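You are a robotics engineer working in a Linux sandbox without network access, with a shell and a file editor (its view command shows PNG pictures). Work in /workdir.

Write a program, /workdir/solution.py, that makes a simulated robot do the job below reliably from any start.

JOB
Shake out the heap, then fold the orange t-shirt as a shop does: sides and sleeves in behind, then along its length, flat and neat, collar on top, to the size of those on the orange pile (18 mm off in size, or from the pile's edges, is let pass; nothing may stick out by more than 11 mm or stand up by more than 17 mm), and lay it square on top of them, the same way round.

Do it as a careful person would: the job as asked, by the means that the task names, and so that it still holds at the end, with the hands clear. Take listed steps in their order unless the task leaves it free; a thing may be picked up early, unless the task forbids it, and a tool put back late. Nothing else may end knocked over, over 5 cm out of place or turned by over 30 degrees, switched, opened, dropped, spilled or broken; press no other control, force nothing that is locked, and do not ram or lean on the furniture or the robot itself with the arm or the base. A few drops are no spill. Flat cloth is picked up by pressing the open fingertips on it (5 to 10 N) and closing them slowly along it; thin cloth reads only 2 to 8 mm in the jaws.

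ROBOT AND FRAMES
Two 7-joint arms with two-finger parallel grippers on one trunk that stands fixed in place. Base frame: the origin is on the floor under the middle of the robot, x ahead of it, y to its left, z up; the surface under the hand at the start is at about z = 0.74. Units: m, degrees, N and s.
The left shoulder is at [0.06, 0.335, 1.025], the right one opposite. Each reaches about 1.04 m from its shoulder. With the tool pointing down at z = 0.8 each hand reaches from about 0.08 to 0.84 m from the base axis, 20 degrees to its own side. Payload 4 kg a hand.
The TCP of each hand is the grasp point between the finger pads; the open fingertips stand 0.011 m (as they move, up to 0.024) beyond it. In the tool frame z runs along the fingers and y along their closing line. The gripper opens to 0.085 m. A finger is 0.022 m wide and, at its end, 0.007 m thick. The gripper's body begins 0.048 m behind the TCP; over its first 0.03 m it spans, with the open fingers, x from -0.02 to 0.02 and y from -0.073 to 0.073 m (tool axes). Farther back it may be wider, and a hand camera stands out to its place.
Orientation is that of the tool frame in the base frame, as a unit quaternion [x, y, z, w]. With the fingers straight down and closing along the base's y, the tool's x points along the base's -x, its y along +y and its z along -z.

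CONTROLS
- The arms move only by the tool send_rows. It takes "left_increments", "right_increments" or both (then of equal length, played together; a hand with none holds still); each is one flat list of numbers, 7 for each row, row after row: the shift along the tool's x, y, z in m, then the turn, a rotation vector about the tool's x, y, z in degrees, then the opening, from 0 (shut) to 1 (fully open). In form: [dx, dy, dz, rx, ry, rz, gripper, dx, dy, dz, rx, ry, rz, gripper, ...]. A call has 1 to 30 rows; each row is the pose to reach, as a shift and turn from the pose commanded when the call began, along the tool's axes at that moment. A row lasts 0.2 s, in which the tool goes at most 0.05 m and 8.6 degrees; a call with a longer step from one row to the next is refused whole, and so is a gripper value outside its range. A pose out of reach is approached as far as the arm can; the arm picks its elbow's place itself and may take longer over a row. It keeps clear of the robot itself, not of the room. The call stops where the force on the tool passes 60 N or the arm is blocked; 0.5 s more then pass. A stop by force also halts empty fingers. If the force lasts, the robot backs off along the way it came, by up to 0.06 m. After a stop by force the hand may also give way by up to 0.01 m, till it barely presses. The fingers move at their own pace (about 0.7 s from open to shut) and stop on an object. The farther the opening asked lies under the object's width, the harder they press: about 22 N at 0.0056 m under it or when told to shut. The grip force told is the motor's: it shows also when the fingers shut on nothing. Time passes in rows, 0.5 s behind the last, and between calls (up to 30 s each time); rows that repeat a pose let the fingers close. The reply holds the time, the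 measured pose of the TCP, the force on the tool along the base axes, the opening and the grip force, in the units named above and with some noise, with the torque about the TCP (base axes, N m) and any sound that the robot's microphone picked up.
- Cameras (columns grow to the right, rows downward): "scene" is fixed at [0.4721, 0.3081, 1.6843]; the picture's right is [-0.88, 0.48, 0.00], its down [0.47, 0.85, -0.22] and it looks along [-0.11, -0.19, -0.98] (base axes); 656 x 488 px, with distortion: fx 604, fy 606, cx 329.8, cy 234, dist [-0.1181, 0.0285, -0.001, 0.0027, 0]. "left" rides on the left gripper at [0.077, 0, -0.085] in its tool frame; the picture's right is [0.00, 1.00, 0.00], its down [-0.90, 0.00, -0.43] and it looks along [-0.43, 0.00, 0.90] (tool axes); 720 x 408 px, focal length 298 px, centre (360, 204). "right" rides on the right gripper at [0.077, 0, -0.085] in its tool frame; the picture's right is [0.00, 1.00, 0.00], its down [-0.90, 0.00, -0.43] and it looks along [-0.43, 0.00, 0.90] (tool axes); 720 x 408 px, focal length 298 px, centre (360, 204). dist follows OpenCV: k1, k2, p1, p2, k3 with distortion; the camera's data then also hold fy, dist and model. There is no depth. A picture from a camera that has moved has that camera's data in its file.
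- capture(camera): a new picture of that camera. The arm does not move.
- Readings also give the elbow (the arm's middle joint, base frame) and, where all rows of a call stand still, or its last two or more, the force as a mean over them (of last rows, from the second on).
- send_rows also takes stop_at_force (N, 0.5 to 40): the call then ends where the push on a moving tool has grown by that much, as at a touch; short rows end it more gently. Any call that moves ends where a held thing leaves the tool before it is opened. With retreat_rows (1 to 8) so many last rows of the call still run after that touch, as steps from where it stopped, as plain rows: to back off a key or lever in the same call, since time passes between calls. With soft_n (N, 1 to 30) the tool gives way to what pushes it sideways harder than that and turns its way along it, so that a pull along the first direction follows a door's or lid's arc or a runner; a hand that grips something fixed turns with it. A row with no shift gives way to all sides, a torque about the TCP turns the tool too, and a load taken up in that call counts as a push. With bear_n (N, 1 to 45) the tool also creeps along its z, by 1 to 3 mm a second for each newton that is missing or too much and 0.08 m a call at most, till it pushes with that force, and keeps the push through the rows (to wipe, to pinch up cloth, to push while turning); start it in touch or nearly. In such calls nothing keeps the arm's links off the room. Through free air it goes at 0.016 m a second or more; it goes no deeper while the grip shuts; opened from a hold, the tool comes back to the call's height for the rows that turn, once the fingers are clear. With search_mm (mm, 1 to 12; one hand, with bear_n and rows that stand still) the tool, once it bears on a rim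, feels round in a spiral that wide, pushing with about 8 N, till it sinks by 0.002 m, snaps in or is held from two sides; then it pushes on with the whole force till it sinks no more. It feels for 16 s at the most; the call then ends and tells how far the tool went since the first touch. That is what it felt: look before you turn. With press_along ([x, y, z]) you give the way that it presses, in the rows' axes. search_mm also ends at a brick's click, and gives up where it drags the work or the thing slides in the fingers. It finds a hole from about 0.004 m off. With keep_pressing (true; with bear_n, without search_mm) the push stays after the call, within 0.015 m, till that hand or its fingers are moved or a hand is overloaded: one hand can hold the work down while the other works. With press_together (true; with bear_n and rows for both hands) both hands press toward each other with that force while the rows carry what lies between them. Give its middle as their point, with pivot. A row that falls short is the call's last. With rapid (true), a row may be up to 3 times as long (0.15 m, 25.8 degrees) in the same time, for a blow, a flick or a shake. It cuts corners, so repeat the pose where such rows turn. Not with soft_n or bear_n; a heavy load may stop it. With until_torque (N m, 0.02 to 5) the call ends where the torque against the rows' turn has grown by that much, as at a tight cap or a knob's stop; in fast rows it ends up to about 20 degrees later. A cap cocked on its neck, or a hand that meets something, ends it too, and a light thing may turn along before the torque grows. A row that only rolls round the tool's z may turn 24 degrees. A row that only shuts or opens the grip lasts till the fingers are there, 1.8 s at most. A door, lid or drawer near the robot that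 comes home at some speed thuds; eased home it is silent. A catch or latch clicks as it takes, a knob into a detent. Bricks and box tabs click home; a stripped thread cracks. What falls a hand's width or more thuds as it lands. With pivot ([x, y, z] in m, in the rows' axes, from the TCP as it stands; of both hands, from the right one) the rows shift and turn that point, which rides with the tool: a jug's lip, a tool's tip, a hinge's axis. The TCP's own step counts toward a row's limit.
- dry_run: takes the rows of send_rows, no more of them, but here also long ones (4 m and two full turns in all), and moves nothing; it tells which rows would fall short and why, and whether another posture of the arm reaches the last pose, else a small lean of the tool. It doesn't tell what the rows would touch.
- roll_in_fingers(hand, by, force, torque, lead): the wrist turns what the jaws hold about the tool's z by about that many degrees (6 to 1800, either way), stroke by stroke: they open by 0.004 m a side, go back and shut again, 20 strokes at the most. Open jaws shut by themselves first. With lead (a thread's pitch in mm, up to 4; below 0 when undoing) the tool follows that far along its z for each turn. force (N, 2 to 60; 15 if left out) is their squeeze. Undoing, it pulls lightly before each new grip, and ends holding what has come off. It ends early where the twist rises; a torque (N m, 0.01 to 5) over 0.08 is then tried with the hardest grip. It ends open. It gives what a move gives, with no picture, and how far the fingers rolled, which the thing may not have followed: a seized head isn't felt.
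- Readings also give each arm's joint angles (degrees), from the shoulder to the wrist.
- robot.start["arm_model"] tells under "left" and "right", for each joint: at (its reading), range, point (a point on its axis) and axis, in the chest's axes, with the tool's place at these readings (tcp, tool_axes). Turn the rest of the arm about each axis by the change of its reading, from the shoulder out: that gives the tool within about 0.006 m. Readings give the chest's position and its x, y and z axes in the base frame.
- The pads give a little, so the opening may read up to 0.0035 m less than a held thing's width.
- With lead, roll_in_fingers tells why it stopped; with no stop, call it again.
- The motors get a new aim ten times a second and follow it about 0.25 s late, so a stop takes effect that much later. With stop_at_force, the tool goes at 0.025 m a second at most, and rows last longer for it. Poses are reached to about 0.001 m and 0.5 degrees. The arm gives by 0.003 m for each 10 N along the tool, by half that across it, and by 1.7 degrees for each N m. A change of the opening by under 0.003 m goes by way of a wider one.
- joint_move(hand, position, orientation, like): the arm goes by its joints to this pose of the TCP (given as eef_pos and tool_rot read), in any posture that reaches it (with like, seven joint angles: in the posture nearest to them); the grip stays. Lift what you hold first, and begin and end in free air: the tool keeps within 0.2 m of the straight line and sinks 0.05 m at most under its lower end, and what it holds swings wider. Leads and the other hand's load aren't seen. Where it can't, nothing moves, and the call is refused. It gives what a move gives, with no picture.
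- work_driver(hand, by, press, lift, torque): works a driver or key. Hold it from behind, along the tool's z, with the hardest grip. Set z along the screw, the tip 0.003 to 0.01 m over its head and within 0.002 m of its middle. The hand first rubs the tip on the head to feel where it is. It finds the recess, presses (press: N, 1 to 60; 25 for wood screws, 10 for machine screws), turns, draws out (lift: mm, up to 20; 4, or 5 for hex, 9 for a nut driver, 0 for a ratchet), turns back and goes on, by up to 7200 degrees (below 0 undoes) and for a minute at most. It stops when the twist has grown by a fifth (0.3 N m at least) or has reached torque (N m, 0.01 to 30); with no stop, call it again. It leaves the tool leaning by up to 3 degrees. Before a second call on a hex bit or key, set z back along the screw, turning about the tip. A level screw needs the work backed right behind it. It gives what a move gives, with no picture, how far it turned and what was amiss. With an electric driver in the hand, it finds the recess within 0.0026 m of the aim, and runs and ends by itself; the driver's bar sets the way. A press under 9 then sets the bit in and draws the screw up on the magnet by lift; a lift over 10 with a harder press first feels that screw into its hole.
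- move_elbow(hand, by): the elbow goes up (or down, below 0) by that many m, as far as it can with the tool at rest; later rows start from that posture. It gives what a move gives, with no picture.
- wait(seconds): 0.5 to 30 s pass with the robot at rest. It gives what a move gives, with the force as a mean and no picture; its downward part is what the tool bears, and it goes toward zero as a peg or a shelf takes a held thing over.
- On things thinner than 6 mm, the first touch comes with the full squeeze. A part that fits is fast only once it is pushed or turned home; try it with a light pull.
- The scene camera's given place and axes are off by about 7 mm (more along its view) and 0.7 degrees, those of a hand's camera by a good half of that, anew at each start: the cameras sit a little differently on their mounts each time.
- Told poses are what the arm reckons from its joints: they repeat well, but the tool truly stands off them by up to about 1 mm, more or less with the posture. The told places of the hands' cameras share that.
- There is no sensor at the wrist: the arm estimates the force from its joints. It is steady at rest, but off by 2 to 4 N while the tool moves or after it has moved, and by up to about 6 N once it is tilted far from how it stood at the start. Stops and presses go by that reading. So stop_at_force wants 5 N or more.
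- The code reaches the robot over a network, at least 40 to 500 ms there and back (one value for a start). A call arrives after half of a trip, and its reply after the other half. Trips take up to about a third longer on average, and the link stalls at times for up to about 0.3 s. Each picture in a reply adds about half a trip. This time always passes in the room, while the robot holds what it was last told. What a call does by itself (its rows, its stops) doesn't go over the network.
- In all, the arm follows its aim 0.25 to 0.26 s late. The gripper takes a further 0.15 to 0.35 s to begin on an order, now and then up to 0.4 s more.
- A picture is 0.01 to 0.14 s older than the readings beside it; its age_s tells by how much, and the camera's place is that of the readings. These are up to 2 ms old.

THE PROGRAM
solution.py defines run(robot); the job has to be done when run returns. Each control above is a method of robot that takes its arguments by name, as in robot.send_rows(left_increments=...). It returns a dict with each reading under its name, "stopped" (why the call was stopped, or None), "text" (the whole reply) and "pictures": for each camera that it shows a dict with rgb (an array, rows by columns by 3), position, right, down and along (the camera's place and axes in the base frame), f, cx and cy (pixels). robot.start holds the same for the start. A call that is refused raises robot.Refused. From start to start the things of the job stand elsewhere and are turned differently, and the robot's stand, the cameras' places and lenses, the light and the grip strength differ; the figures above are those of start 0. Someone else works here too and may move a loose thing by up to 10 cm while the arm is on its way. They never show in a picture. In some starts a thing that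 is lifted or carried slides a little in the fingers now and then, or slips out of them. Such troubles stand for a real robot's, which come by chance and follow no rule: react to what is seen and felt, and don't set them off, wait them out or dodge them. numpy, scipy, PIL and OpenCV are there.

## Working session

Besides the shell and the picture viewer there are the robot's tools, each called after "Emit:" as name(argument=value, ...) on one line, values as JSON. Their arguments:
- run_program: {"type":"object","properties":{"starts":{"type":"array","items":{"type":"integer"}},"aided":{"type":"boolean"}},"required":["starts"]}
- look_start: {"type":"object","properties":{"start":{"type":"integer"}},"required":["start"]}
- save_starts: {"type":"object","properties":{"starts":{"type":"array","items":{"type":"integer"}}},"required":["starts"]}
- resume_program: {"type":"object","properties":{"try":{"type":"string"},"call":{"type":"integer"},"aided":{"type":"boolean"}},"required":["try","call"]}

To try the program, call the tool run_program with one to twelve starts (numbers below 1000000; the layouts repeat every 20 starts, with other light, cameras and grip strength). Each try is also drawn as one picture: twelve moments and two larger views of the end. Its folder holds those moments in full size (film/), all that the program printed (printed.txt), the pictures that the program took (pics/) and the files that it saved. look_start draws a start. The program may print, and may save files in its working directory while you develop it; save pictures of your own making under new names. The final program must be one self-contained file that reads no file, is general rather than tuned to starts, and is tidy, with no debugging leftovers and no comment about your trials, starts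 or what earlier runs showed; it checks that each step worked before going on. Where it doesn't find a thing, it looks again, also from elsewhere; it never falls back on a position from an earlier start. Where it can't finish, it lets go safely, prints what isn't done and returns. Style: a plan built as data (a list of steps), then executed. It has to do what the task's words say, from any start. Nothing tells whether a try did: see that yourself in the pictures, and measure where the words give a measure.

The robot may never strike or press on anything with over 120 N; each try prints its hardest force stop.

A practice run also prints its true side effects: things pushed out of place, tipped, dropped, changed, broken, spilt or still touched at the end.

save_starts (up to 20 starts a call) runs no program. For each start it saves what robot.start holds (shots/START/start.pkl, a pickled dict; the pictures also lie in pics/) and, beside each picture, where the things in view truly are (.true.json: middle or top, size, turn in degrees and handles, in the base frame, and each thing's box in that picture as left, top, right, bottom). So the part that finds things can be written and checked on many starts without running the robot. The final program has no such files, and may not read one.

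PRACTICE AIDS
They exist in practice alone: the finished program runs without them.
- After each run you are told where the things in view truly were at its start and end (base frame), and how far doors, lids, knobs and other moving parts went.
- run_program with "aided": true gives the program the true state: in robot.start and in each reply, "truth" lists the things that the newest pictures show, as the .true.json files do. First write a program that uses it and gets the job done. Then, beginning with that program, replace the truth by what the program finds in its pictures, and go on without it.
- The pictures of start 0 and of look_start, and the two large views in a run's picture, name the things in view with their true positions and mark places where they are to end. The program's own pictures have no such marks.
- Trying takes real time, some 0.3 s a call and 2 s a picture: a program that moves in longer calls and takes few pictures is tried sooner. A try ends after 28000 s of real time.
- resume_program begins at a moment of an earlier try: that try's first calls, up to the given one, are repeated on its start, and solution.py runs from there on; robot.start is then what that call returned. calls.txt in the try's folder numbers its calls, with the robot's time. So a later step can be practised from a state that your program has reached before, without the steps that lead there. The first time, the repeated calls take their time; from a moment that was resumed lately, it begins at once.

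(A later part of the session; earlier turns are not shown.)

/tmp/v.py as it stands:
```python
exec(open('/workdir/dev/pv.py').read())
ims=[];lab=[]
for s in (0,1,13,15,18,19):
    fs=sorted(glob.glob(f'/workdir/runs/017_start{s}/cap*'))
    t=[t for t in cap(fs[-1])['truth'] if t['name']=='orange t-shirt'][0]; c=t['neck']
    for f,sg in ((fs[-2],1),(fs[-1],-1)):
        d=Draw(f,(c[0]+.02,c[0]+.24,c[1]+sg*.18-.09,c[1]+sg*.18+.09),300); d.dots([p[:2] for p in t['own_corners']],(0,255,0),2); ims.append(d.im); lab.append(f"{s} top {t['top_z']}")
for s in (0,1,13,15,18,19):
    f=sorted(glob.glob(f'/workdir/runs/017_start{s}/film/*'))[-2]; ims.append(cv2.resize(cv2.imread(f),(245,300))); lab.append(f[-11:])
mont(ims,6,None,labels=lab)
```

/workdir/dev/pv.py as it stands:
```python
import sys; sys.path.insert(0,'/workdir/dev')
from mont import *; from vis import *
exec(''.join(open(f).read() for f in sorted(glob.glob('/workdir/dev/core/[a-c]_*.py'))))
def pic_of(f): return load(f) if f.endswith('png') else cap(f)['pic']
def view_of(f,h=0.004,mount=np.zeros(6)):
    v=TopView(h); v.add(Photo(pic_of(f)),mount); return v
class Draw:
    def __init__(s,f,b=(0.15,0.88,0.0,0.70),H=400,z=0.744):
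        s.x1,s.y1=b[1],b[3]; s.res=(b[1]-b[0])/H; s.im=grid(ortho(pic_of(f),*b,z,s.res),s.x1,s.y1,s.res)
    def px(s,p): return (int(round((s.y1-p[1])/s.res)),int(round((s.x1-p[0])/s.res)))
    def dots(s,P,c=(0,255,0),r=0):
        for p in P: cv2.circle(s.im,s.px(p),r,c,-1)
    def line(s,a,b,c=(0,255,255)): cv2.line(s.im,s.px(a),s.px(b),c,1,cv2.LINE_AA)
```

```bash
cd /workdir/dev && sed -n 330,800p core/c_2job.py; cat core/dbg.py; cat x13.py; cat x14.py; cat b.sh; cat ed.py
```

```text
    def slide_aslant(self):
        """Slides the collar end toward the right hand, so that it can take the left sleeve, which trails out flat."""
        frame, goal = self.spine(1), self.place_aslant()
        self.slide(frame, [frame.halfway(goal), goal], {"left": ((0.06, 0.06), 15), "right": ((0.39, 0.07), 80)})
        self.look(goal.world(0.3, -0.05))

    def fold_left(self):
        frame = self.spine(1)
        out = -frame.across
        bites = {"left": self.corner_bite(frame, -1, depth=0.02), "right": self.sleeve_bite(frame, -1)}
        leans = {"left": pointing(1.2 * out - frame.along, 35), "right": pointing(0.6 * out - frame.along, 30)}
        self.fold(Frame(frame.world(0, -self.half_width), out), bites, {"left": (0.0, 0), "right": (0.018, 0)}, leans)
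        self.look(frame.world(0.3, 0))

    def slide_straight(self):
        """Slides the strip alongside the pile, where both hands reach both of its ends."""
        frame = self.spine(1, -1)
        goals = [self.place_beside_pile(slant) for slant in np.linspace(bearing(-frame.along), 0, 4)[1:]]
        self.slide(frame, goals, {"left": ((0.05, 0.05), -20), "right": ((0.42, 0.03), 40)}, PACKET_RIM)
        self.look(goals[-1].world(0.25, 0))

    def fold_length(self):
        """Folds the collar over to the hem, in a low roll that keeps the sleeves in their place."""
        frame = self.spine(1, -1)
        length = self.length(frame)
        top = Frame(frame.world(length, 0), -frame.along)
        neck = np.mean([top.local(self.shirt.tip(frame.along + side * frame.across / 4))[1] for side in (1, -1)])
        bites = self.end_bites(top, np.clip(neck, -0.012, 0.012) + vec(0.064, -0.064), 0.028)
        self.fold(Frame(frame.world(length / 2, 0), frame.along), bites, {"left": (-0.004, -0.002), "right": (-0.004, 0.002)}, rise=0.33)
        self.look_closely(frame.world(length / 4, 0))

    # ---- onto the pile

    def place_behind_pile(self):
        return Frame(self.pile.world(self.pile_size[0] + GAP_TO_PILE, 0), self.pile.along)

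    def slide_behind(self):
        """Slides the folded shirt round the pile's corner until it lies in line with the pile."""
        self.find_pile()
        frame, goal = self.shirt.rectangle(AHEAD)[0], self.place_behind_pile()
        along, across = goal.local(frame.origin)
        clear = Frame(goal.world(max(0.0, along / 2), across if along < 0 else across / 2), goal.along)
        self.slide(frame, [clear, goal], {"left": ((-0.02, 0.065), -35), "right": ((-0.02, -0.075), 30)}, 0.016)
        self.look_closely(goal.origin)

    def lay_on_pile(self):
        """Takes the shirt by its fold and draws it up onto the pile, flat all the way."""
        hands = self.hands
        self.find_pile()
        packet, size = self.shirt.rectangle(self.pile.along)
        hands.nip(self.end_bites(Frame(packet.world(-size[0] / 2, 0), packet.along), (0.075, -0.075), 0.03), force=9, tilt=8)
        starts = dict(hands.pose)
        turn = bearing(self.pile.along) - bearing(packet.along)

        def held(along, height):
            leg = {}
            for hand, start in starts.items():
                tip = above(self.pile.world(*packet.local(start.tip[:2]) + (along, 0)), height)
                leg[hand] = dict(tip=tip, yaw=start.yaw + turn, lean=least_lean(hand, tip, start.lean))
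            return leg

        first = self.pile.local(packet.origin)[0]
        self.pile_is_covered = True
        hands.move(held(first - 0.03, PILE_TOP + 0.05), held(first - 0.12, PILE_TOP + 0.08), held(0.06, PILE_TOP + 0.06),
                   held(-0.008, PILE_TOP + 0.022), step=0.02)
        hands.slip_off(-self.pile.along)

    def let_go(self):
        """Lays down in the lane whatever hangs from a hand, and takes the open hands out of the way."""
        hands = self.hands
        held = [hand for hand in hands.holding() if hands.tip(hand)[2] > TABLE + 0.035][:1]
        free = [hand for hand in HANDS if hand not in held]
        hands.move({"rows": 4, **{hand: dict(grip=NIP_OPENING) for hand in free}},
                   {hand: hands.shifted(hand, max(0.0, TABLE + 0.12 - hands.tip(hand)[2]) * UP) for hand in free})
        hands.ease()
        hands.move({hand: PARK[hand] for hand in free})
        for hand in held:
            hands.move({hand: dict(tip=above(hands.tip(hand), 0.45))}, {hand: dict(tip=above(self.lane.world(0.4, -0.1), 0.45))},
                       {hand: dict(tip=above(self.lane.world(0.2, -0.08), 0.03))})
            hands.release([hand])

    # ---- checks

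    def sees_shirt(self):
        return bool(self.sighting) or self.pile_is_covered

    def is_spread(self):
        return bool(self.shirt.hem(AHEAD))

    def is_long(self, frame):
        return abs(self.length(frame) / self.pile_size[0] - 2.1) < 0.13

    def sleeve_reach(self, frame, side):
        body = np.median(self.shirt.edge(frame, vec(0, side), 0.05, 0.25)[:, 1])
        return side * (frame.local(self.shirt.tip(side * frame.across))[1] - body)

    def crease_is_true(self, frame, side):
        crease = side * self.shirt.edge(frame, vec(0, side), 0.02, self.length(frame) - 0.06)[:, 1]
        return abs(crease - self.half_width).max() < 0.012

    def is_flat(self):
        return self.is_spread() and self.is_long(self.spine(1, -1))

    def is_face_down(self):
        return self.is_flat() and not self.shirt.shows_print()

    def has_right_sleeve_out(self):
        return self.is_face_down() and self.sleeve_reach(self.spine(1, -1), 1) > 0.065

    def is_half_folded(self):
        frame = self.spine(1)
        return self.is_long(frame) and self.crease_is_true(frame, 1) and self.sleeve_reach(frame, -1) > 0.02

    def lies_aslant(self):
        frame = self.spine(1)
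        return self.is_half_folded() and frame.is_near(self.place_aslant(), 0.03, 7) and self.sleeve_reach(frame, -1) > 0.065

    def is_strip(self):
        frame = self.spine(1, -1)
        return self.is_long(frame) and self.crease_is_true(frame, 1) and self.crease_is_true(frame, -1)

    def lies_straight(self):
        return self.is_strip() and self.spine(1, -1).is_near(self.place_beside_pile(), 0.03, 7)

    def has_size(self):
        frame, size = self.shirt.rectangle(AHEAD)
        return self.shirt.shows_print() and abs(size - self.pile_size).max() < 0.014 and self.shirt.sticks_out(frame, size) < 0.01

    def is_neat(self):
        return self.has_size() and self.stands_up(self.shirt, 0.0) < 0.016

    def is_behind_pile(self):
        return self.has_size() and self.shirt.rectangle(AHEAD)[0].is_near(self.place_behind_pile(), 0.025, 7)

    def is_on_pile(self):
        if not self.pile_is_covered:
            return False
        patch = self.find_folded(PILE_TOP + PACKET_RIM)
        return patch.sticks_out(self.pile, self.pile_size) < 0.014 and self.stands_up(patch, PILE_TOP) < 0.016


# ---------------------------------------------------------------- the plan

@dataclass
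class Step:
    name: str
    do: Callable
    check: Callable
    tries: int = 2


PLAN = [
    Step("find the pile and the heap", Job.survey, Job.sees_shirt, 3),
    Step("shake out the heap", Job.shake_out, Job.is_spread, 12),
    Step("lay the shirt flat", Job.lay_flat, Job.is_flat, 3),
    Step("turn it face down", Job.turn_face_down, Job.is_face_down),
    Step("smooth out the right sleeve", Job.slide_left, Job.has_right_sleeve_out),
    Step("fold in the right side and sleeve", Job.fold_right, Job.is_half_folded),
    Step("smooth out the left sleeve", Job.slide_aslant, Job.lies_aslant),
    Step("fold in the left side and sleeve", Job.fold_left, Job.is_strip),
    Step("slide the shirt alongside the pile", Job.slide_straight, Job.lies_straight),
    Step("fold the shirt along its length", Job.fold_length, Job.is_neat),
    Step("slide it in line with the pile", Job.slide_behind, Job.is_behind_pile, 3),
    Step("lay it on the pile", Job.lay_on_pile, Job.is_on_pile),
]


def succeeds(job, action):
    """Runs a step or a check."""
    try:
        result = action(job)
        return result is None or bool(result)
    except (Trouble, job.robot.Refused) as trouble:
        print(f"{action.__name__}: {trouble}.")
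        return False


def next_step(job, failed, tried):
    """The step that follows the last one whose result stands, if it has tries left. A survey that worked is kept."""
    for at in range(failed + 1, 0, -1):
        if (at > failed or tried[at] < PLAN[at].tries) and succeeds(job, PLAN[at - 1].check):
            return at
    return 0 if failed == 0 and tried[0] < PLAN[0].tries else None


def run(robot):
    job, tried, at = Job(robot), [0] * len(PLAN), 0
    while at < len(PLAN):
        step = PLAN[at]
        tried[at:] = [tried[at] + 1] + [0] * (len(PLAN) - at - 1)
        if succeeds(job, step.do) and succeeds(job, step.check):
            at += 1
            continue
        print(f"Not right yet: {step.name}.")
        any(succeeds(job, Job.take_stock) for _ in range(2))
        failed, at = at, next_step(job, at, tried)
        if at is None or job.hands.reply["t"] > TIME_LIMIT:
            print("Not done:", "; ".join(step.name for step in PLAN[failed:]))
            return
    print("The shirt lies folded on the pile.")


# ---------------------------------------------------------------- development hooks
import os, pickle, time, traceback
T0 = time.time()
def say(*a):
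    with open("log.txt", "a") as f: f.write(" ".join(map(str, a)) + "\n")
class Spy:
    def __init__(s, robot): s.r = robot; s.start = robot.start; s.Refused = robot.Refused; s.n = 0; s.last = robot.start; s.truth = robot.start.get("truth"); s.calls = 0
    def __getattr__(s, name):
        def call(**kw):
            import sys
            rep = getattr(s.r, name)(**kw); s.calls += 1
            names = [f.name for f in traceback.extract_stack()[:-1] if f.name not in ("call", "send", "move", "<module>", "run", "picture", "photo", "find", "_run_code", "_run_module_as_main", "main", "<listcomp>", "<lambda>", "_run")]
            if name == "capture":
                s.n += 1; s.truth = rep.get("truth")
                if "Mock" not in type(s.r).__name__:
                    pickle.dump({"pic": rep["pictures"][kw["camera"]], "truth": s.truth, "state": {k: v for k, v in s.last.items() if k not in ("pictures", "truth")}}, open(f"cap_{s.n:03d}_{kw['camera']}_{(names or [0])[-1]}.pkl", "wb"))
                t = next((t for t in s.truth or [] if t["name"] == "orange t-shirt"), None)
                say(f"#{s.calls} cap {s.n} {kw['camera']} {'/'.join(names[-3:])}", f"open {t['lies_open']} top {t['top_z']}" if t and "lies_open" in t else "")
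            else:
                s.last = rep
                say(f"#{s.calls} r{time.time()-T0:.0f} t{rep['t']:.0f} {'/'.join(names[-3:])} " + " ".join(f"{h[0].upper()}{np.round(rep[h+'_eef_pos'],3).tolist()} w{rep[h+'_gripper_width']*1000:.1f} F{np.linalg.norm(rep[h+'_force']):.0f}" + (f" J{np.round(rep[h+'_joint angles'][4:]).astype(int).tolist()}" if rep[h+'_joint angles'][5] < 0 or abs(rep[h+'_joint angles'][6]) > 160 or name == "joint_move" else "") + (f" E{np.round(rep[h+'_elbow'],2).tolist()}" if name == "move_elbow" or rep[h+'_elbow'][1] < -0.35 else "") for h in HANDS if h + "_increments" in kw or kw.get("hand") == h), ("STOP " + rep["stopped"][:110]) if rep["stopped"] else "", *[l[:200] for l in rep["text"].split("\n") if "out of reach" in l])
            return rep
        return call
real_run = run
def run(robot):
    try: main(Spy(robot))
    except Exception as e:
        say(traceback.format_exc()); _print("EXC", repr(e)[:100])
def state(j): say("STATE", dict(tr=round(float(j.track.origin[1]), 3), lane=j.lane.origin.round(4).tolist(), lw=round(float(j.lane_width), 3), pile=j.pile.origin.round(4).tolist(), pa=j.pile.along.round(4).tolist(), ps=j.pile_size.round(4).tolist(), mount=j.mount.round(5).tolist()))
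def restore(robot, d):
    j = Job(robot); j.lane = Frame(vec(*d["lane"]), AHEAD); j.lane_width = d["lw"]; j.near_edge = d['lane'][0]; j.track = Frame(vec(d['lane'][0], d.get('tr', 0.3)), AHEAD); j.left_border = d['lane'][1] + d['lw'] / 2; j.pile = Frame(vec(*d["pile"]), vec(*d["pa"])); j.pile_size = vec(*d["ps"]); j.mount = vec(*d["mount"]); j.mount_known = True
    return j
S15 = dict(lane=[0.218, 0.336], lw=0.56, pile=[0.3996, -0.0767], pa=[0.9864, 0.1644], ps=[0.2331, 0.2111], mount=[-0.0045, 0.002, 0.0024, -0.001, -0.0016, -0.0042])
def stereo(j, xy, h=0.36):
    for d in (-1, 1): j.photo(vec(*xy) + d * vec(0.035, 0.035) + vec(0, 0.04), h, -90)
def peek(j, tag=""):
    j.robot.capture(camera="scene"); t = next((t for t in j.robot.truth or [] if t["name"] == "orange t-shirt"), None)
    if t:
        c = np.array(t["own_corners"]); n = np.array(t["neck"]); m = c[:2].mean(0); across = unit(c[0] - c[1]) * np.sign(c[0, 1] - c[1, 1]); down = unit(n - m); nor = unit(np.cross(down, across))
        s = c[2:][np.argsort(-c[2:, 1])]
        say("PEEK", tag, "neck", n.tolist(), "tips(out of plane +x/up, across)", [(int(1000 * (p - m) @ nor), int(1000 * (p - n) @ across)) for p in s], "z", s[:, 2].tolist())
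def metrics(j, name):
    s = j.sighting; mm = lambda v: np.round(np.asarray(v) * 1000).astype(int).tolist(); out = {}
    try:
        if name in ("lay_flat", "turn_face_down", "slide_left", "fold_right", "slide_aslant", "fold_left", "slide_straight"):
            f = j.spine(1, -1) if name in ("lay_flat", "turn_face_down", "slide_left", "fold_left", "slide_straight") else j.spine(1)
            out = dict(o=mm(f.origin), b=round(float(bearing(-f.along)), 1), L=mm(j.length(f)), let=len(s.lettering))
            for side in (1, -1): out[side] = [mm(side * np.median(s.edge(f, vec(0, side), a, a + 0.02)[:, 1])) for a in (0.02, 0.12, 0.24, 0.33, 0.42)] + [mm(side * f.local(s.tip(side * f.across))[1])]
            out["hem"] = [mm(np.median(s.edge(f, vec(-1, 0), c - 0.01, c + 0.01)[:, 0])) for c in (-0.085, 0, 0.085)]
        elif name in ("fold_length", "slide_behind", "lay_on_pile"):
            if name == "lay_on_pile": s = j.find_folded(PILE_TOP + PACKET_RIM)
            f, size = s.rectangle(AHEAD); ref = j.pile if name == "lay_on_pile" else j.place_behind_pile()
            out = dict(size=mm(size), box=mm(s.box(AHEAD)[1]), out=mm(s.sticks_out(f, size)), off=mm(ref.local(f.origin)), turn=round(float(bearing(f.along) - bearing(ref.along)), 1), let=mm(f.local(s.lettering.mean(0))), pile=mm(j.pile_size))
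    except Exception as e: out["exc"] = repr(e)[:60]
    say("M", name, out)
_su = Job.heights
def heights(j, patch, base):
    p, h = j.last_heights = _su(j, patch, base); f = patch.box(AHEAD)[0]
    say("M heights", np.round(np.percentile(h, [10, 50, 90, 99, 99.7]) * 1000).astype(int).tolist(), "at", np.round(f.local(p[h >= np.percentile(h, 99.7)][0]) * 1000).astype(int).tolist()); return p, h
Job.heights = heights
def chain(j, first, last=99):
    for do, check in [(p.do, p.check) for p in PLAN[first + 1:last + 1]]:
        do(j); metrics(j, do.__name__)
        try: ok = bool(check(j))
        except Trouble as e: ok = repr(e)
        say("CHECK", check.__name__, ok)
        if do is Job.fold_length and not j.has_size(): j.stands_up(j.shirt, 0)
        if do is Job.lay_on_pile and ok is not True: j.stands_up(j.find_folded(PILE_TOP + PACKET_RIM), PILE_TOP)
_print = print
def print(*a): say("PRINT", *a)
class Cut(Exception): pass
def instrument(lenient_from=99, tmax=1e9):
    for k, p in enumerate(PLAN):
        def do(j, f=p.do):
            j.robot.job = j
            if j.hands.reply["t"] > tmax and f.__name__ in ("shake_out", "lay_flat", "turn_face_down") or j.hands.reply["t"] > tmax + 330: raise Cut("time")
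            say("STEP", f.__name__, "call", j.robot.calls, "t", round(j.hands.reply["t"]))
            f(j); metrics(j, f.__name__)
            if f.__name__ in ("survey", "shake_out"): state(j)
        def check(j, f=p.check, k=k, nm=p.do.__name__):
            import sys
            fresh = sys._getframe(2).f_code.co_name == "run"
            try: ok = bool(f(j))
            except Trouble as e: ok = False; say("CHECKEXC", repr(e))
            say("CHECK", f.__name__, ok, "" if fresh else "(back)")
            if fresh and k >= lenient_from and not ok:
                if nm == "fold_length" and not j.has_size(): j.stands_up(j.shirt, 0)
                if nm == "lay_on_pile" and j.find_folded(PILE_TOP + PACKET_RIM).sticks_out(j.pile, j.pile_size) >= 0.014: j.stands_up(j.find_folded(PILE_TOP + PACKET_RIM), PILE_TOP)
                return True
            return ok
        do.__name__, check.__name__ = p.do.__name__, p.check.__name__
        p.do, p.check = do, check
def main(robot):
    instrument(lenient_from=3, tmax=420); real_run(robot)
def pat(j, force):
    p, h = j.last_heights; spot = p[h >= np.percentile(h, 99.7)][0]; hands = j.hands
    hand = "right" if spot[1] < 0.1 else "left"
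    hands.move(PARK)
    pose = replace(touching(hand, above(spot, PILE_TOP + h.max()), -130 if hand == "right" else -180, 30), grip=0.15)
    hands.come_down({hand: pose}, 0.005)
    hands.send(hands.rows([{"rows": 16, hand: {}}], 0.015, 8), bear_n=force)
    hands.move({hand: hands.shifted(hand, 0.1 * UP)})
    j.heights(j.find_folded(PILE_TOP + PACKET_RIM), PILE_TOP)
def main(robot):
    instrument(lenient_from=4, tmax=400); real_run(robot)
    j = robot.job
    if j.pile_is_covered and j.hands.reply["t"] < 680:
        say("STEP pat call", robot.calls); pat(j, 15)
#!/bin/bash
# b.sh exp.py : core + dev hooks + experiment -> solution.py
cd /workdir/dev; cat core/[a-c]_*.py core/dbg.py "$@" > /workdir/solution.py; python3 -m py_compile /workdir/solution.py && echo ok; date
def sub(path, old, new, n=1):
    t=open(path).read(); assert t.count(old)>=1, (path, old[:60]); open(path,'w').write(t.replace(old,new) if n==0 else t.replace(old,new,n))
def cut(path, start, end, new):
    t=open(path).read(); i=t.index(start); k=t.index(end,i); open(path,'w').write(t[:i]+new+t[k:])
A='/workdir/dev/core/a_arms.py'; B='/workdir/dev/core/b_eye.py'; C='/workdir/dev/core/c_1cloth.py'; J='/workdir/dev/core/c_2job.py'; D='/workdir/dev/core/dbg.py'
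```

```bash
cd /workdir/dev; cat m9.py; cat smoke.py; ls; nproc
```

```text
exec(open("/workdir/dev/m3.py").read().split("\nif __name__")[0])
LAY=((1,.205,.635,(.37,-.07,3)),(14,.305,.585,(.543,-.087,6)),(5,.205,.635,(.414,-.054,27)),(3,.205,.635,(.393,-.039,-9)),(2,.205,.635,(.54,-.03,20)),(4,.205,.635,(.50,-.09,-9)),(0,.255,.635,(.448,-.059,22)))
def rect(f,a=.12,c=.107): return patch([f.world(-a,-c),f.world(a,-c),f.world(a,c),f.world(-a,c)])
g['relief']=lambda *a: (np.zeros((5,2)),np.zeros(5))
def mkjob(L):
    m,j=job(*L); j.near_edge=L[1]; j.left_border=L[2]; j.mount_known=True
    def ff(plane):
        j.photo(j.pile.origin+(0,.06),.44,-180); p=rect(j.pile,.116,.104); p.lettering=j.pile.world(-.08,0)[None]; return p
    j.find_folded=ff; j.photo((.51,.5),.56,-90); j.find_pile(); return m,j
if __name__=='__main__':
  for L in (LAY if len(sys.argv)<2 or sys.argv[1]=='a' else [LAY[int(sys.argv[1])]]):
    m,j=mkjob(L); W=j.lane.world
    if len(sys.argv)>2: show(m)
    f0=Frame(W(.5,0),heading(183)); f=Frame(vec(L[1]+max(.53,.76-L[1])+.014,j.track.origin[1]),heading(181)); f1=Frame(vec(f.origin[0],min(f.origin[1]+.1,L[2]-.2)),f.along); f2=j.place_aslant(); f3=j.place_beside_pile()
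    ft=Frame(vec(max(.45,L[1]+.2),f3.origin[1]-.105+.02),heading(90))
    print('--',L,'tr',j.track.origin[1].round(3),'aslant',f2.origin.round(3),round(bearing(-f2.along)),'straight',f3.origin.round(3))
    st=iter([shirt_poly(f0),shirt_poly(f),shirt_poly(ft),shirt_poly(f),shirt_poly(f1),shirt_poly(f1,0,1),shirt_poly(f2,0,1),shirt_poly(f2,0,0),shirt_poly(f3,0,0),rect(Frame(f3.world(.12,0),AHEAD)),rect(j.place_behind_pile())])
    def fs(near,plane,vps):
        for v in vps[:2 if plane<.01 else 1]: j.photo(*v)
        j.sighting=next(st); j.sighting.lettering=np.zeros((300,2)); return j.sighting
    j.find_shirt=fs; j.look()
    for name,do,check in [(p.name,p.do,p.check) for p in PLAN[2:]]:
        try: do(j); check(j)
        except Trouble as e: print(name,'TROUBLE',e)
        if do is Job.fold_length: j.stands_up(j.shirt,0)
    j.let_go(); print(m.t)
"""runs solution.run on the mock, feeding it the captures of an earlier run in order"""
import sys,os,glob; sys.path.insert(0,'/workdir/dev'); os.chdir('/workdir/tmp')
from mock import *
g=load(); m=Mock(15); m.quiet=True
caps_=iter(sorted(glob.glob('/workdir/runs/'+(sys.argv[1] if len(sys.argv)>1 else '017_start0')+'/cap*left*.pkl')))
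class End(BaseException): pass
def capture(camera):
    f=next(caps_,None)
    if f is None: raise End()
    return {'pictures':{camera:pickle.load(open(f,'rb'))['pic']},'truth':None}
m.capture=capture
if os.path.exists('log.txt'): os.remove('log.txt')
try: g['run'](m)
except End: pass
if os.path.exists('log.txt'): print(''.join(l[:170] if len(l)<171 else l[:170]+'\n' for l in open('log.txt') if not l.startswith('#'))[-1800:])
b.sh
both.sh
core
core_v1
core_v2
d1.py
d2.py
d3.py
d4.py
d5.py
e1.py
e10.py
e11.py
e12.py
e13.py
e2.py
e3.py
e4.py
e5.py
e6.py
e7.py
e8.py
e9.py
ed.py
hm.py
kin.py
lib0.py
lib1.py
lib2.py
m1.py
m10.py
m2.py
m3.py
m4.py
m5.py
m6.py
m7.py
m8.py
m9.py
mix.py
mk.sh
mock.py
mont.py
nw.py
pk.py
pv.py
raw.py
seq.py
show.py
smoke.py
sq.py
st.py
t6.py
t7.py
t8.py
t9.py
tr.py
v.py
vis.py
x1.py
x10.py
x11.py
x12.py
x13.py
x14.py
x2.py
x3.py
x4.py
x5.py
x6.py
x7.py
x8.py
x9.py
2
```

```bash
cd /workdir/dev && cat d1.py; cat sq.py; cat pk.py; cat v.py; cat st.py; ls /workdir; ls /workdir/tries 2>/dev/null | tail -30
```

```text
exec(open('/workdir/dev/pv.py').read())
import re,pickle,ast
def data(runs):
    out=[]
    for d in sorted(sum((glob.glob(f'/workdir/runs/{r}_start*') for r in runs),[])):
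        last=None; t=open(d+'/log.txt').read(); st=ast.literal_eval(re.search(r'STATE (.*)',t).group(1)); pile=Frame(vec(*st['pile']),vec(*st['pa'])); cur=None
        for l in t.split('\n'):
            m=re.search(r"(\w+)/(release|slip_off) ",l)
            if m: last=m.group(1); cur=None
            elif re.search(r'/nip|come_down|calibrate',l): cur=None; last=None
            m=re.match(r'#(\d+) cap (\d+) ',l)
            if m and last in('draw_out','lay_toward_robot') and 'find_folded' not in l:
                f=glob.glob(d+f'/cap_{int(m.group(2)):03d}*')[0]
                if cur is None:
                    tr=next((x for x in cap(f)['truth'] or [] if x['name']=='orange t-shirt'),None)
                    cur=dict(tag=d[14:].replace('_start','s')+'#'+m.group(1),kind=last[0],files=[],truth=tr,pile=pile,ps=vec(*st['ps'])); out.append(cur)
                cur['files'].append(f)
    for c in out:
        v=TopView(0.004)
        for f in c['files']: v.add(Photo(pic_of(f)),np.zeros(6))
        P=v.patches((abs(c['pile'].local(GRID))-c['ps']/2).max(-1)>0.018); c['mask']=np.packbits(P[0].mask); c['pile']=None
    return out
def patch_of(c):
    v=TopView(0); v.seen[:]=True; return Patch(v,np.unpackbits(c['mask'])[:GRID[...,0].size].reshape(GRID.shape[:2])>0)
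def label(c,p):
    t=c['truth']; F=np.array(t['own_corners']+[t['neck']])[:,:2]; d=np.linalg.norm(F-p,axis=1); d[4]-=0.04; d[2:4]-=0.03; k=np.argmin(d)
    return ['H1','H2','S1','S2','N.'][k] if d[k]<0.05 else '..'
if __name__=='__main__':
    D=data(sys.argv[1:]); pickle.dump(D,open('/workdir/tmp/shake.pkl','wb')); prev=None
    for c in D:
        s=patch_of(c); run=c['tag'].split('#')[0]
        if run!=prev: print('\n'+run,end=': '); prev=run
        if c['kind']=='d':
            r,l=s.ends(); print(f"d({label(c,l)}{label(c,r)} {np.linalg.norm(l-r)*100:.0f})",end=' ')
        else:
            l,r,low=(s.tip(w) for w in (vec(-.5,1),vec(-.5,-1),AHEAD)); print(f"[{label(c,l)}{label(c,r)}>{'OK' if s.hem(AHEAD) else label(c,low)}]",end=' ')
"""sq.py run starts [regex of the preceding action] : one row per start: first look after each action"""
exec(open('/workdir/dev/pv.py').read())
import re,argparse
ap=argparse.ArgumentParser(); ap.add_argument('run'); ap.add_argument('starts'); ap.add_argument('pat',nargs='?',default='draw_out|lay_toward|lay_flat'); ap.add_argument('-c',type=int,default=10); ap.add_argument('-H',type=int,default=150); ap.add_argument('-b',default='0.18,0.86,0.02,0.68'); ap.add_argument('-f',action='store_true'); ap.add_argument('-z',type=float,default=0.744); ap.add_argument('-l',type=int,default=99); ap.add_argument('-m',action='store_true')
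a=ap.parse_args(); ims=[];lab=[]
for s in a.starts.split(','):
    for d in sorted(glob.glob(f'/workdir/runs/{a.run}_start{s}'),key=lambda d:int(d.split('start')[-1])):
        last=None; row=[]
        for l in open(d+'/log.txt'):
            m=re.search(r"(\w+)/(release|slip_off) |(\w+)/slide/slide ",l)
            if m: last=(m.group(1) or m.group(3)) if m.group(1)!='fold' else re.search(r'(\w+)/fold/',l).group(1)
            m=re.match(r'#(\d+) cap (\d+) ',l)
            if m and last and 'find_folded' not in l:
                if re.search(a.pat,last):
                    f=glob.glob(d+f'/cap_{int(m.group(2)):03d}*')[0]; b=tuple(map(float,a.b.split(','))); D=Draw(f,b,a.H,a.z); im=D.im if a.m else ortho(pic_of(f),*b,a.z,D.res)
                    row.append((im,f"{d.split('start')[-1]} #{m.group(1)} {last.replace('fold_','')[:8]}"))
                last=None
        row=row[-a.l:]
        if not row: continue
        if not a.f: row=row[:a.c]; row+=[(np.zeros_like(row[0][0]),'')]*(a.c-len(row))
        ims+=[r[0] for r in row]; lab+=[r[1] for r in row]
mont(ims,min(a.c,len(ims)),None,labels=lab)
"""pk.py run starts [-l n] : stereo pictures + heights of the stands_up pairs (auto-centred)"""
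exec(open('/workdir/dev/hm.py').read().split("if __name__")[0])
ap=argparse.ArgumentParser(); ap.add_argument('run'); ap.add_argument('starts'); ap.add_argument('-H',type=int,default=300); ap.add_argument('-c',type=int,default=6); ap.add_argument('-l',type=int,default=99); ap.add_argument('-k',default='')
a=ap.parse_args(); ims=[]; lab=[]
for s in a.starts.split(','):
    for d in sorted(glob.glob(f'/workdir/runs/{a.run}_start{s}')):
        fs=sorted(glob.glob(d+'/cap*heights.pkl')); t=open(d+'/log.txt').read(); m=re.findall(r"'mount': (\[[^]]*\])",t)
        mount=np.array(ast.literal_eval(m[-1])) if m else np.array([-0.0045,0.002,0.0024,-0.001,-0.0016,-0.0042]) if s=='15' else np.zeros(6)
        prs=list(zip(fs[::2],fs[1::2]))[-a.l:]
        if a.k: prs=[prs[int(k)] for k in a.k.split(',') if -len(prs)<=int(k)<len(prs)]
        for f1,f2 in prs:
            p1,p2=cap(f1)['pic'],cap(f2)['pic']; z=0.04 if p2['position'][2]>TABLE+0.42 else 0.0; c0=np.array(p2['position'][:2])-(0.04,0.01); b=(c0[0]-.15,c0[0]+.15,c0[1]-.14,c0[1]+.14)
            h,col=relief(p1,p2,b,mount,z0=z,z1=z+0.06); o=ndimage.binary_fill_holes(col[...,2].astype(int)-col[...,0]>55)
            c=cv2.applyColorMap(np.clip((h-z)/0.05*255,0,255).astype(np.uint8),cv2.COLORMAP_TURBO); c[~o]=200
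            for i in range(50): c[-8:,i*4:i*4+4]=cv2.applyColorMap(np.uint8([[i*255//50]]),cv2.COLORMAP_TURBO)[0,0]*(i%10!=0)
            oo=ndimage.binary_erosion(o,iterations=6); print(f1.split('/')[-2],f1.split('/')[-1][:7],'h 10/50/90/99',np.round((np.percentile(h[oo],[10,50,90,99])-z)*1000))
            v=TopView(z+0.014); v.points=np.dstack([*np.meshgrid(np.arange(b[1],b[0],-.001),np.arange(b[3],b[2],-.001),indexing='ij'),np.full(h.shape,TABLE+z+.014)]); r,cc=(x.astype(np.float32) for x in Photo(p2).pixels(v.points,mount))
            ims+=[cv2.remap(p2['rgb'],cc,r,cv2.INTER_CUBIC)[...,::-1].copy(),c]; lab+=[d[14:].replace('_start','s')+' '+f1.split('/')[-1][4:7],'']
mont(ims,min(a.c,len(ims)),a.H,labels=lab)
"""v.py run starts [regex]: metrics, checks and stops of the logs"""
import sys,glob,re
pat=sys.argv[3] if len(sys.argv)>3 else r'^M |^CHECK|^TROUBLE|STOP (?!.*as much as was asked)|Error|Trouble|out of reach|J\['
for s in sys.argv[2].split(','):
    for d in sorted(glob.glob(f'/workdir/runs/{sys.argv[1]}_start{s}')):
        print('==',d[14:])
        for l in open(d+'/log.txt'):
            if re.search(pat,l): print(re.sub(r"['{}]",'',l.rstrip()).replace(', ',' ').replace(': ',':')[:230])
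"""st.py run starts: one line per start with the steps, times and outcomes"""
import sys,glob,re
for s in sys.argv[2].split(','):
    for d in sorted(glob.glob(f'/workdir/runs/{sys.argv[1]}_start{s}'),key=lambda d:int(d.split('start')[-1])):
        out=[]; lays=''
        for l in open(d+'/log.txt'):
            if l.startswith('STEP'): w=l.split(); out.append(f"{w[1].replace('fold_','').replace('slide_','s_')}@{w[3]}"); lays=''
            elif l.startswith('CHECK ') and '(back)' not in l: out[-1]+='' if 'True' in l else '!'
            elif l.startswith('PRINT') and 'Not right' not in l: out[-1]+='['+l[6:].strip().split(': ')[-1][:44]+']'
            elif 'draw_out/release' in l: out[-1]+='d'
            elif 'lay_toward_robot/release' in l: out[-1]+='l'
            elif 'STOP' in l and 'as much as was asked' not in l: out[-1]+='<'+l.split()[0]+' '+l.split('STOP')[1][:30]+'>'
        print(d.split('start')[-1]+':',' '.join(out[1:]))
__pycache__
dev
pics
runs
shots
solution.py
start0
tmp
```

```bash
cd /workdir/dev && python3 d1.py 050 051; echo; cat m3.py | head -60; cat m10.py | head -40
```

```text
050s0: d(S2S1 47) [S2S1>OK] d(N.H2 50) [..H2>H1] [N.H1>H2] [N.H2>S1] d(H2N. 48) 
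050s1: d(S1H1 49) [S1H1>S2] d(S1.. 44) d(.... 49) [....>S2] [..S2>S1] [S1S2>OK] d(H1.. 49) [H1S1>S2] [S2S1>OK] 
050s13: d(S1H1 48) [S1H1>S2] [S1S2>OK] d(H1N. 48) [H1N.>H2] [H2N.>S2] [H2S2>S1] d(H2S2 52) [H2S2>S1] [S1S2>OK] 
050s14: d(..H2 43) d(H2S2 50) [H2N.>H1] [H1N.>S1] [..S1>..] d(H1S1 52) [H1S1>S2] [S2S1>OK] 
050s2: d(S1H1 49) [S1H1>S2] [S1S2>OK] d(H1S1 50) [H1S1>S2] [S2S1>OK] 
050s3: d(S1H1 49) [S1H1>S2] [S1S2>OK] d(S1S2 49) [S1S2>OK] d(S1H1 48) [S1H1>S2] [S1S2>OK] d(H1N. 47) d(.... 46) d(..S1 46) d(.... 43) d(..S1 47) [..N.>..] [....>S1] [..S1>S2] d(S1S2 51) [S1S2>OK] 
050s4: d(S1H1 49) [S1H1>S2] [S1S2>OK] d(H1S1 53) [H1S1>S2] [S2S1>OK] 
050s5: d(S1H1 49) [S1H1>S2] [S1S2>OK] d(H1S1 50) [H1S1>S2] [S2S1>OK] 
050s6: d(S1H1 48) [S1H1>S2] [S1S2>OK] d(H1N. 50) [H1N.>S2] [S2N.>H1] [H1N.>H2] d(H1N. 51) [H1N.>H2] [H2N.>S2] [H2S2>S1] d(S2S1 49) [S2S1>OK] 
050s7: d(S1S2 49) [S1S2>N.] [S1S2>H1] [S1H1>S2] d(H1N. 46) d(N.H2 46) d(H2N. 46) d(N.H2 48) [N.H2>H1] [N.H1>..] [N.H2>..] d(N... 45) d(..N. 44) d(N.H2 46) d(H2N. 47) [H2N.>S1] [..S1>S2] [S2S1>OK] 
050s8: d(S1H1 49) [S1H1>S2] [S1S2>OK] d(H1N. 45) d(N.H2 46) d(H2N. 48) [H2N.>S2] [H2S2>S1] [S1S2>OK] d(S2.. 46) d(.... 49) [..S1>S2] [S2S1>OK] 
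050s9: d(S2S1 45) d(S1H1 48) [S1..>S2] [S1S2>OK] 
051s20: d(..H2 43) d(H2S2 51) [H2..>S1] [S1..>H2] [H2..>S1] d(H2N. 47) d(N.H2 45) d(..N. 47) [..N.>S2] [..S2>..] [..N.>..] d(.... 50) [....>..] [S1H2>S2] [S2H2>S1] 
051s21: d(S1H1 48) d(H1N. 50) [H1N.>S1] [H1S1>S2] [S2S1>OK] 
051s22: d(S1H1 48) [S1H1>S2] [S1S2>OK] d(..H1 32) d(H1N. 48) [H1N.>H2] [H2N.>H1] [H1N.>H2] d(N... 46) d(..S2 49) [..S2>S1] [..S1>S2] [S2S1>OK] 
051s23: d(S1H1 48) [S1H1>S2] [S1S2>OK] d(H2S2 52) [H2S2>..] [S1S2>OK] 
051s25: d(S1H1 49) [S1H1>S2] [S1S2>OK] d(S2H2 52) [S2H2>S1] [S2S1>OK] 
051s30: d(S2.. 45) d(S1H1 49) [S1H1>S2] [S1S2>OK] d(H2S2 47) d(S2S1 51) [S2S1>OK] 
051s31: d(S2H2 43) d(H2S2 49) [H2S2>S1] [S1S2>OK] d(N.H1 50) [..H1>H2] [..H2>H1] [..H1>H2] d(N.H2 46) d(..S2 50) [..S2>S1] [S1S2>OK] 
051s32: d(S1H1 49) [S1H1>S2] [S1S2>OK] d(H1N. 48) [H1N.>H2] [H2N.>H1] [H1N.>H2] d(N... 46) d(H2.. 47) d(..S1 43) d(S1.. 47) d(..N. 50) [H1N.>..] [..N.>..] [..N.>..] 
051s33: d(S1H1 50) d(..S1 32) d(S1S2 48) [S1S2>OK] 
051s34: d(S2S1 47) [S2S1>OK] 
051s36: d(S2S1 46) d(S1H1 48) [S1H1>S2] [S1S2>OK] d(H1N. 51) [H1N.>H2] [H2N.>H1] [H1N.>H2] d(H1N. 49) [H1N.>S1] [H1S1>S2] [S2S1>OK] 
051s37: d(S2S1 48) [S2S1>OK] 
exec(open('/workdir/dev/m2.py').read().split("\nif __name__")[0])
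g['say']=lambda *a:None; g['peek']=lambda *a:None
def shirt_poly(f,l=1,r=1,a0=0):
    P=[(0,.172),(.29,.181),(.289,.2),(.38,.245),(.42,.184),(.468,.1),(.495,.054)]; F=[(a0,.105),(.465,.105),(.495,.054)]
    return patch([f.world(a,c) for a,c in (P if l else F)]+[f.world(a,-c) for a,c in (P if r else F)[::-1]])
def show(m):
    sr=m.send_rows; me=m.move_elbow
    def s(**k):
        r=sr(**k); print(m.n,[round(v) for v in m.q['left']],[round(v) for v in m.q['right']]); return r
    def e(**k):
        r=me(**k); print('elbow',k['hand'],[round(v) for v in m.q[k['hand']]]); return r
    m.send_rows=s; m.move_elbow=e
if __name__=='__main__':
  for L in LAY[:int(sys.argv[1]) if len(sys.argv)>1 else 9]:
    print('--',L); m,j=job(*L); W=j.lane.world; j.mount_known=True
    if len(sys.argv)>2: show(m)
    y=max(j.pile.world(*j.pile_size/2*(e,1))[1] for e in (1,-1))+.145
    f=Frame(W(max(.51,.73-L[1]),-.025),heading(182)); f2=Frame(vec(max(.79,L[1]+.53),y),heading(180)); st=iter([(f,1,1),(f,0,1),(f2,0,1),(f2,0,0),(f2,0,0,.25),(f2,0,0)])
    def look(a=.3,h=.56,p=0,across=0): j.photo(W(a,.06+across),h,-90); j.shirt=shirt_poly(*next(st)); return j.shirt
    j.look=look; j.find_pile=lambda: j.photo(j.pile.origin+(0,.06),.44,-180); look(); j.fold_right(); j.slide_over(); j.fold_left(); j.fold_length(); j.lay_on_pile(); j.find_pile(); print(m.elb, m.t)
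exec(open("/workdir/dev/m9.py").read().split("\nif __name__")[0])
from multiprocessing import Pool
def trial(a):
    L,sl,hx=a
    m,j=mkjob(L); m.quiet=True; g['SLANT']=sl
    def pbp(slant=0.0):
        frame = Frame(vec(hx if slant else max(0.78, j.near_edge + 0.53), 0.6), -heading(slant))
        crease = np.array([frame.world(along, j.half_width) for along in np.linspace(0, 2.0 * j.pile_size[0], 20)])
        shift = next(shift for shift in np.arange(0, 0.6, CELL) if j.gap_to_pile(crease - (0, shift)).min() < 0.035 or shift > 0.5)
        return Frame(frame.origin - (0, shift), frame.along)
    f2=pbp(sl); j.sighting=shirt_poly(f2,0,1); j.look=lambda *a:None
    j.photo(j.lane.world(.3,.06),.56,-90); m.warn=[]
    poses={}
    cd=j.hands.come_down
    def come(p,s): poses.update(p); cd(p,s)
    j.hands.come_down=come
    try: j.fold_left()
    except Trouble as e: return str(e)[:30]
    arms=min([w['arms'][1] for w in m.warn if 'arms' in w]+[.05]); oth={k for w in m.warn for k in w if k!='arms'}
    p=poses['right']; return f"y{f2.origin[1]:.2f} m{arms:.3f} l{np.degrees(p.lean.magnitude()):.0f} sk{(p.yaw+180-sl)%180:.0f}{''.join(oth)}"
if __name__=='__main__':
    combos=[(sl,hx) for sl in (30,36,42) for hx in (.82,.86,.90)]
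    with Pool(8) as P: R=P.map(trial,[(L,sl,hx) for sl,hx in combos for L in LAY[:5]])
    for k,c in enumerate(combos): print(c,' | '.join(R[5*k:5*k+5]))
```

```bash
cd /workdir/dev && cat d4.py; echo ------; cat d3.py; echo -----; cat d2.py | head -30; cat m8.py
```

```text
exec(open('/workdir/dev/d2.py').read().split("G={}")[0])
R_={}
for c in D:
    s=patch_of(c)
    if c['kind']=='l' and not s.hem(AHEAD):
        l,r,low=(s.tip(w) for w in (vec(-.5,1),vec(-.5,-1),AHEAD))
        side=-1 if np.linalg.norm(low-l)<np.linalg.norm(low-r) else 1; p=s.tip(vec(1,side*1.0)); end=r if side<0 else l; near=l if side<0 else r
        k=label(c,low)[0]
        if k not in 'HS': continue
        # deviation of the outline from the chord lowest -> near end, and notch between lowest and second tip
        def bow(a,b):
            f=Frame(a,unit(b-a)); loc=f.local(s.points); L=np.linalg.norm(b-a); sg=-np.sign(loc[:,1].mean())
            e=s.edge(f,vec(0,sg),0.03,max(.04,L-0.03))[:,1]*sg; return e.min(),e.max()
        b1=bow(low,near); b2=bow(low,p) if np.linalg.norm(low-p)>.08 else (0,0)
        R_.setdefault(k,[]).append((corner(s,low,.18)[1]*1000,b1[0]*1000,b1[1]*1000,b2[0]*1000,np.linalg.norm(p-end)*1000,label(c,p)[0]))
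for k,v in R_.items(): print(k,' '.join('%.0f/%.0f,%.0f/%.0f/%.0f%s'%x for x in v))
------
exec(open('/workdir/dev/d2.py').read().split("G={}")[0])
ims=[];lab=[]
for c in D:
    s=patch_of(c)
    if c['kind']=='l' and not s.hem(AHEAD):
        l,r,low=(s.tip(w) for w in (vec(-.5,1),vec(-.5,-1),AHEAD)); a,dev=corner(s,low,0.15)
        if label(c,low)[0]=='H' or dev<0.015:
            side=-1 if np.linalg.norm(low-l)<np.linalg.norm(low-r) else 1; p=s.tip(vec(1,side*1.0))
            d=Draw(c['files'][0],(0.2,0.72,0.0,0.66),150); d.dots([l,r,low],(255,0,0),3); d.dots([p],(0,255,0),3)
            for k,q in enumerate(c['truth']['own_corners'][2:]): cv2.circle(d.im,d.px(q),5,(0,0,0),1)
            ims.append(d.im); lab.append(f"{label(c,l)}{label(c,r)}>{label(c,low)} {label(c,p)} {dev*1000:.0f}")
mont(ims,7,None,labels=lab)
-----
exec(open('/workdir/dev/d1.py').read().split("if __name__")[0])
D=pickle.load(open('/workdir/tmp/shake.pkl','rb'))
def corner(s,tip,R=0.13):
    n=len(s.outline); k=np.argmin(np.linalg.norm(s.outline-tip,axis=1)); arms=[]
    for way in (1,-1):
        arm=s.outline[(k+way*np.arange(n))%n]-tip; far=np.linalg.norm(arm,axis=1)>R
        arm=arm[:np.argmax(far)+1]; arms.append(arm)
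    dev=max(np.abs(a@left_of(unit(a[-1]))).max() for a in arms)
    return np.degrees(np.arccos(unit(arms[0][-1])@unit(arms[1][-1]))),dev
G={}
for c in D:
    s=patch_of(c)
    if c['kind']=='l' and not s.hem(AHEAD):
        l,r,low=(s.tip(w) for w in (vec(-.5,1),vec(-.5,-1),AHEAD)); a,dev=corner(s,low,0.15); d=sorted([np.linalg.norm(low-l),np.linalg.norm(low-r)])
        G.setdefault(label(c,low)[0],[]).append(f"{a:.0f}/{dev*1000:.0f}/{d[0]*100:.0f},{d[1]*100:.0f}")
for k,v in G.items(): print(k,len(v),' '.join(v))
exec(open("/workdir/dev/m3.py").read().split("\nif __name__")[0])
for L in LAY:
    print('--',L); m,j=job(*L); W=j.lane.world
    j.photo((.51,.5),.56,-90)
    def look(*a):
        j.photo(W(.3,.06),.56,-90); j.sighting=patch([W(.44,.17),W(.45,-.17),W(.1,-.17),W(.1,.17)]); return j.sighting
    j.look=look; look()
    for tip,out in ((W(.25,-.12),vec(0,-1)),(W(.08,-.25),vec(0,-1)),(W(.45,-.17),unit(vec(1,-1)))):
        j.hands.nip({'left':Bite(tip,out,.034,90)}); j.draw_out(); look()
    for l,r in ((W(.15,.2),W(.48,-.2)),(W(.08,.25),W(.42,-.08)),(W(.42,.08),W(.08,-.25)),(W(.08,.2),W(.56,-.14))):
        try: j.hands.nip({'left':Bite(l,unit(l-r),.034,90),'right':Bite(r,unit(r-l),.034,90)})
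        except Trouble as e: print(e); continue
        j.lay_toward_robot(); look()
    j.lay_flat(); print('t',m.t)
    print('recover'); j.pile_is_covered=True; j.sighting=None; j.hands.nip({'left':j.first_bite()}); j.draw_out(); look()
    P=j.place_behind_pile(); j.sighting=patch([P.world(a,c) for a,c in((-.12,-.1),(.12,-.1),(.12,.1),(-.12,.1))])
    try: b=j.first_bite(); print(b.edge); j.hands.nip({'left':b}); j.draw_out()
    except Trouble as e: print(e)
    for xy in (.13,-.3),(0,-.22),(.12,.16): j.photo(W(.3+xy[0],xy[1]),.56,-90)
```

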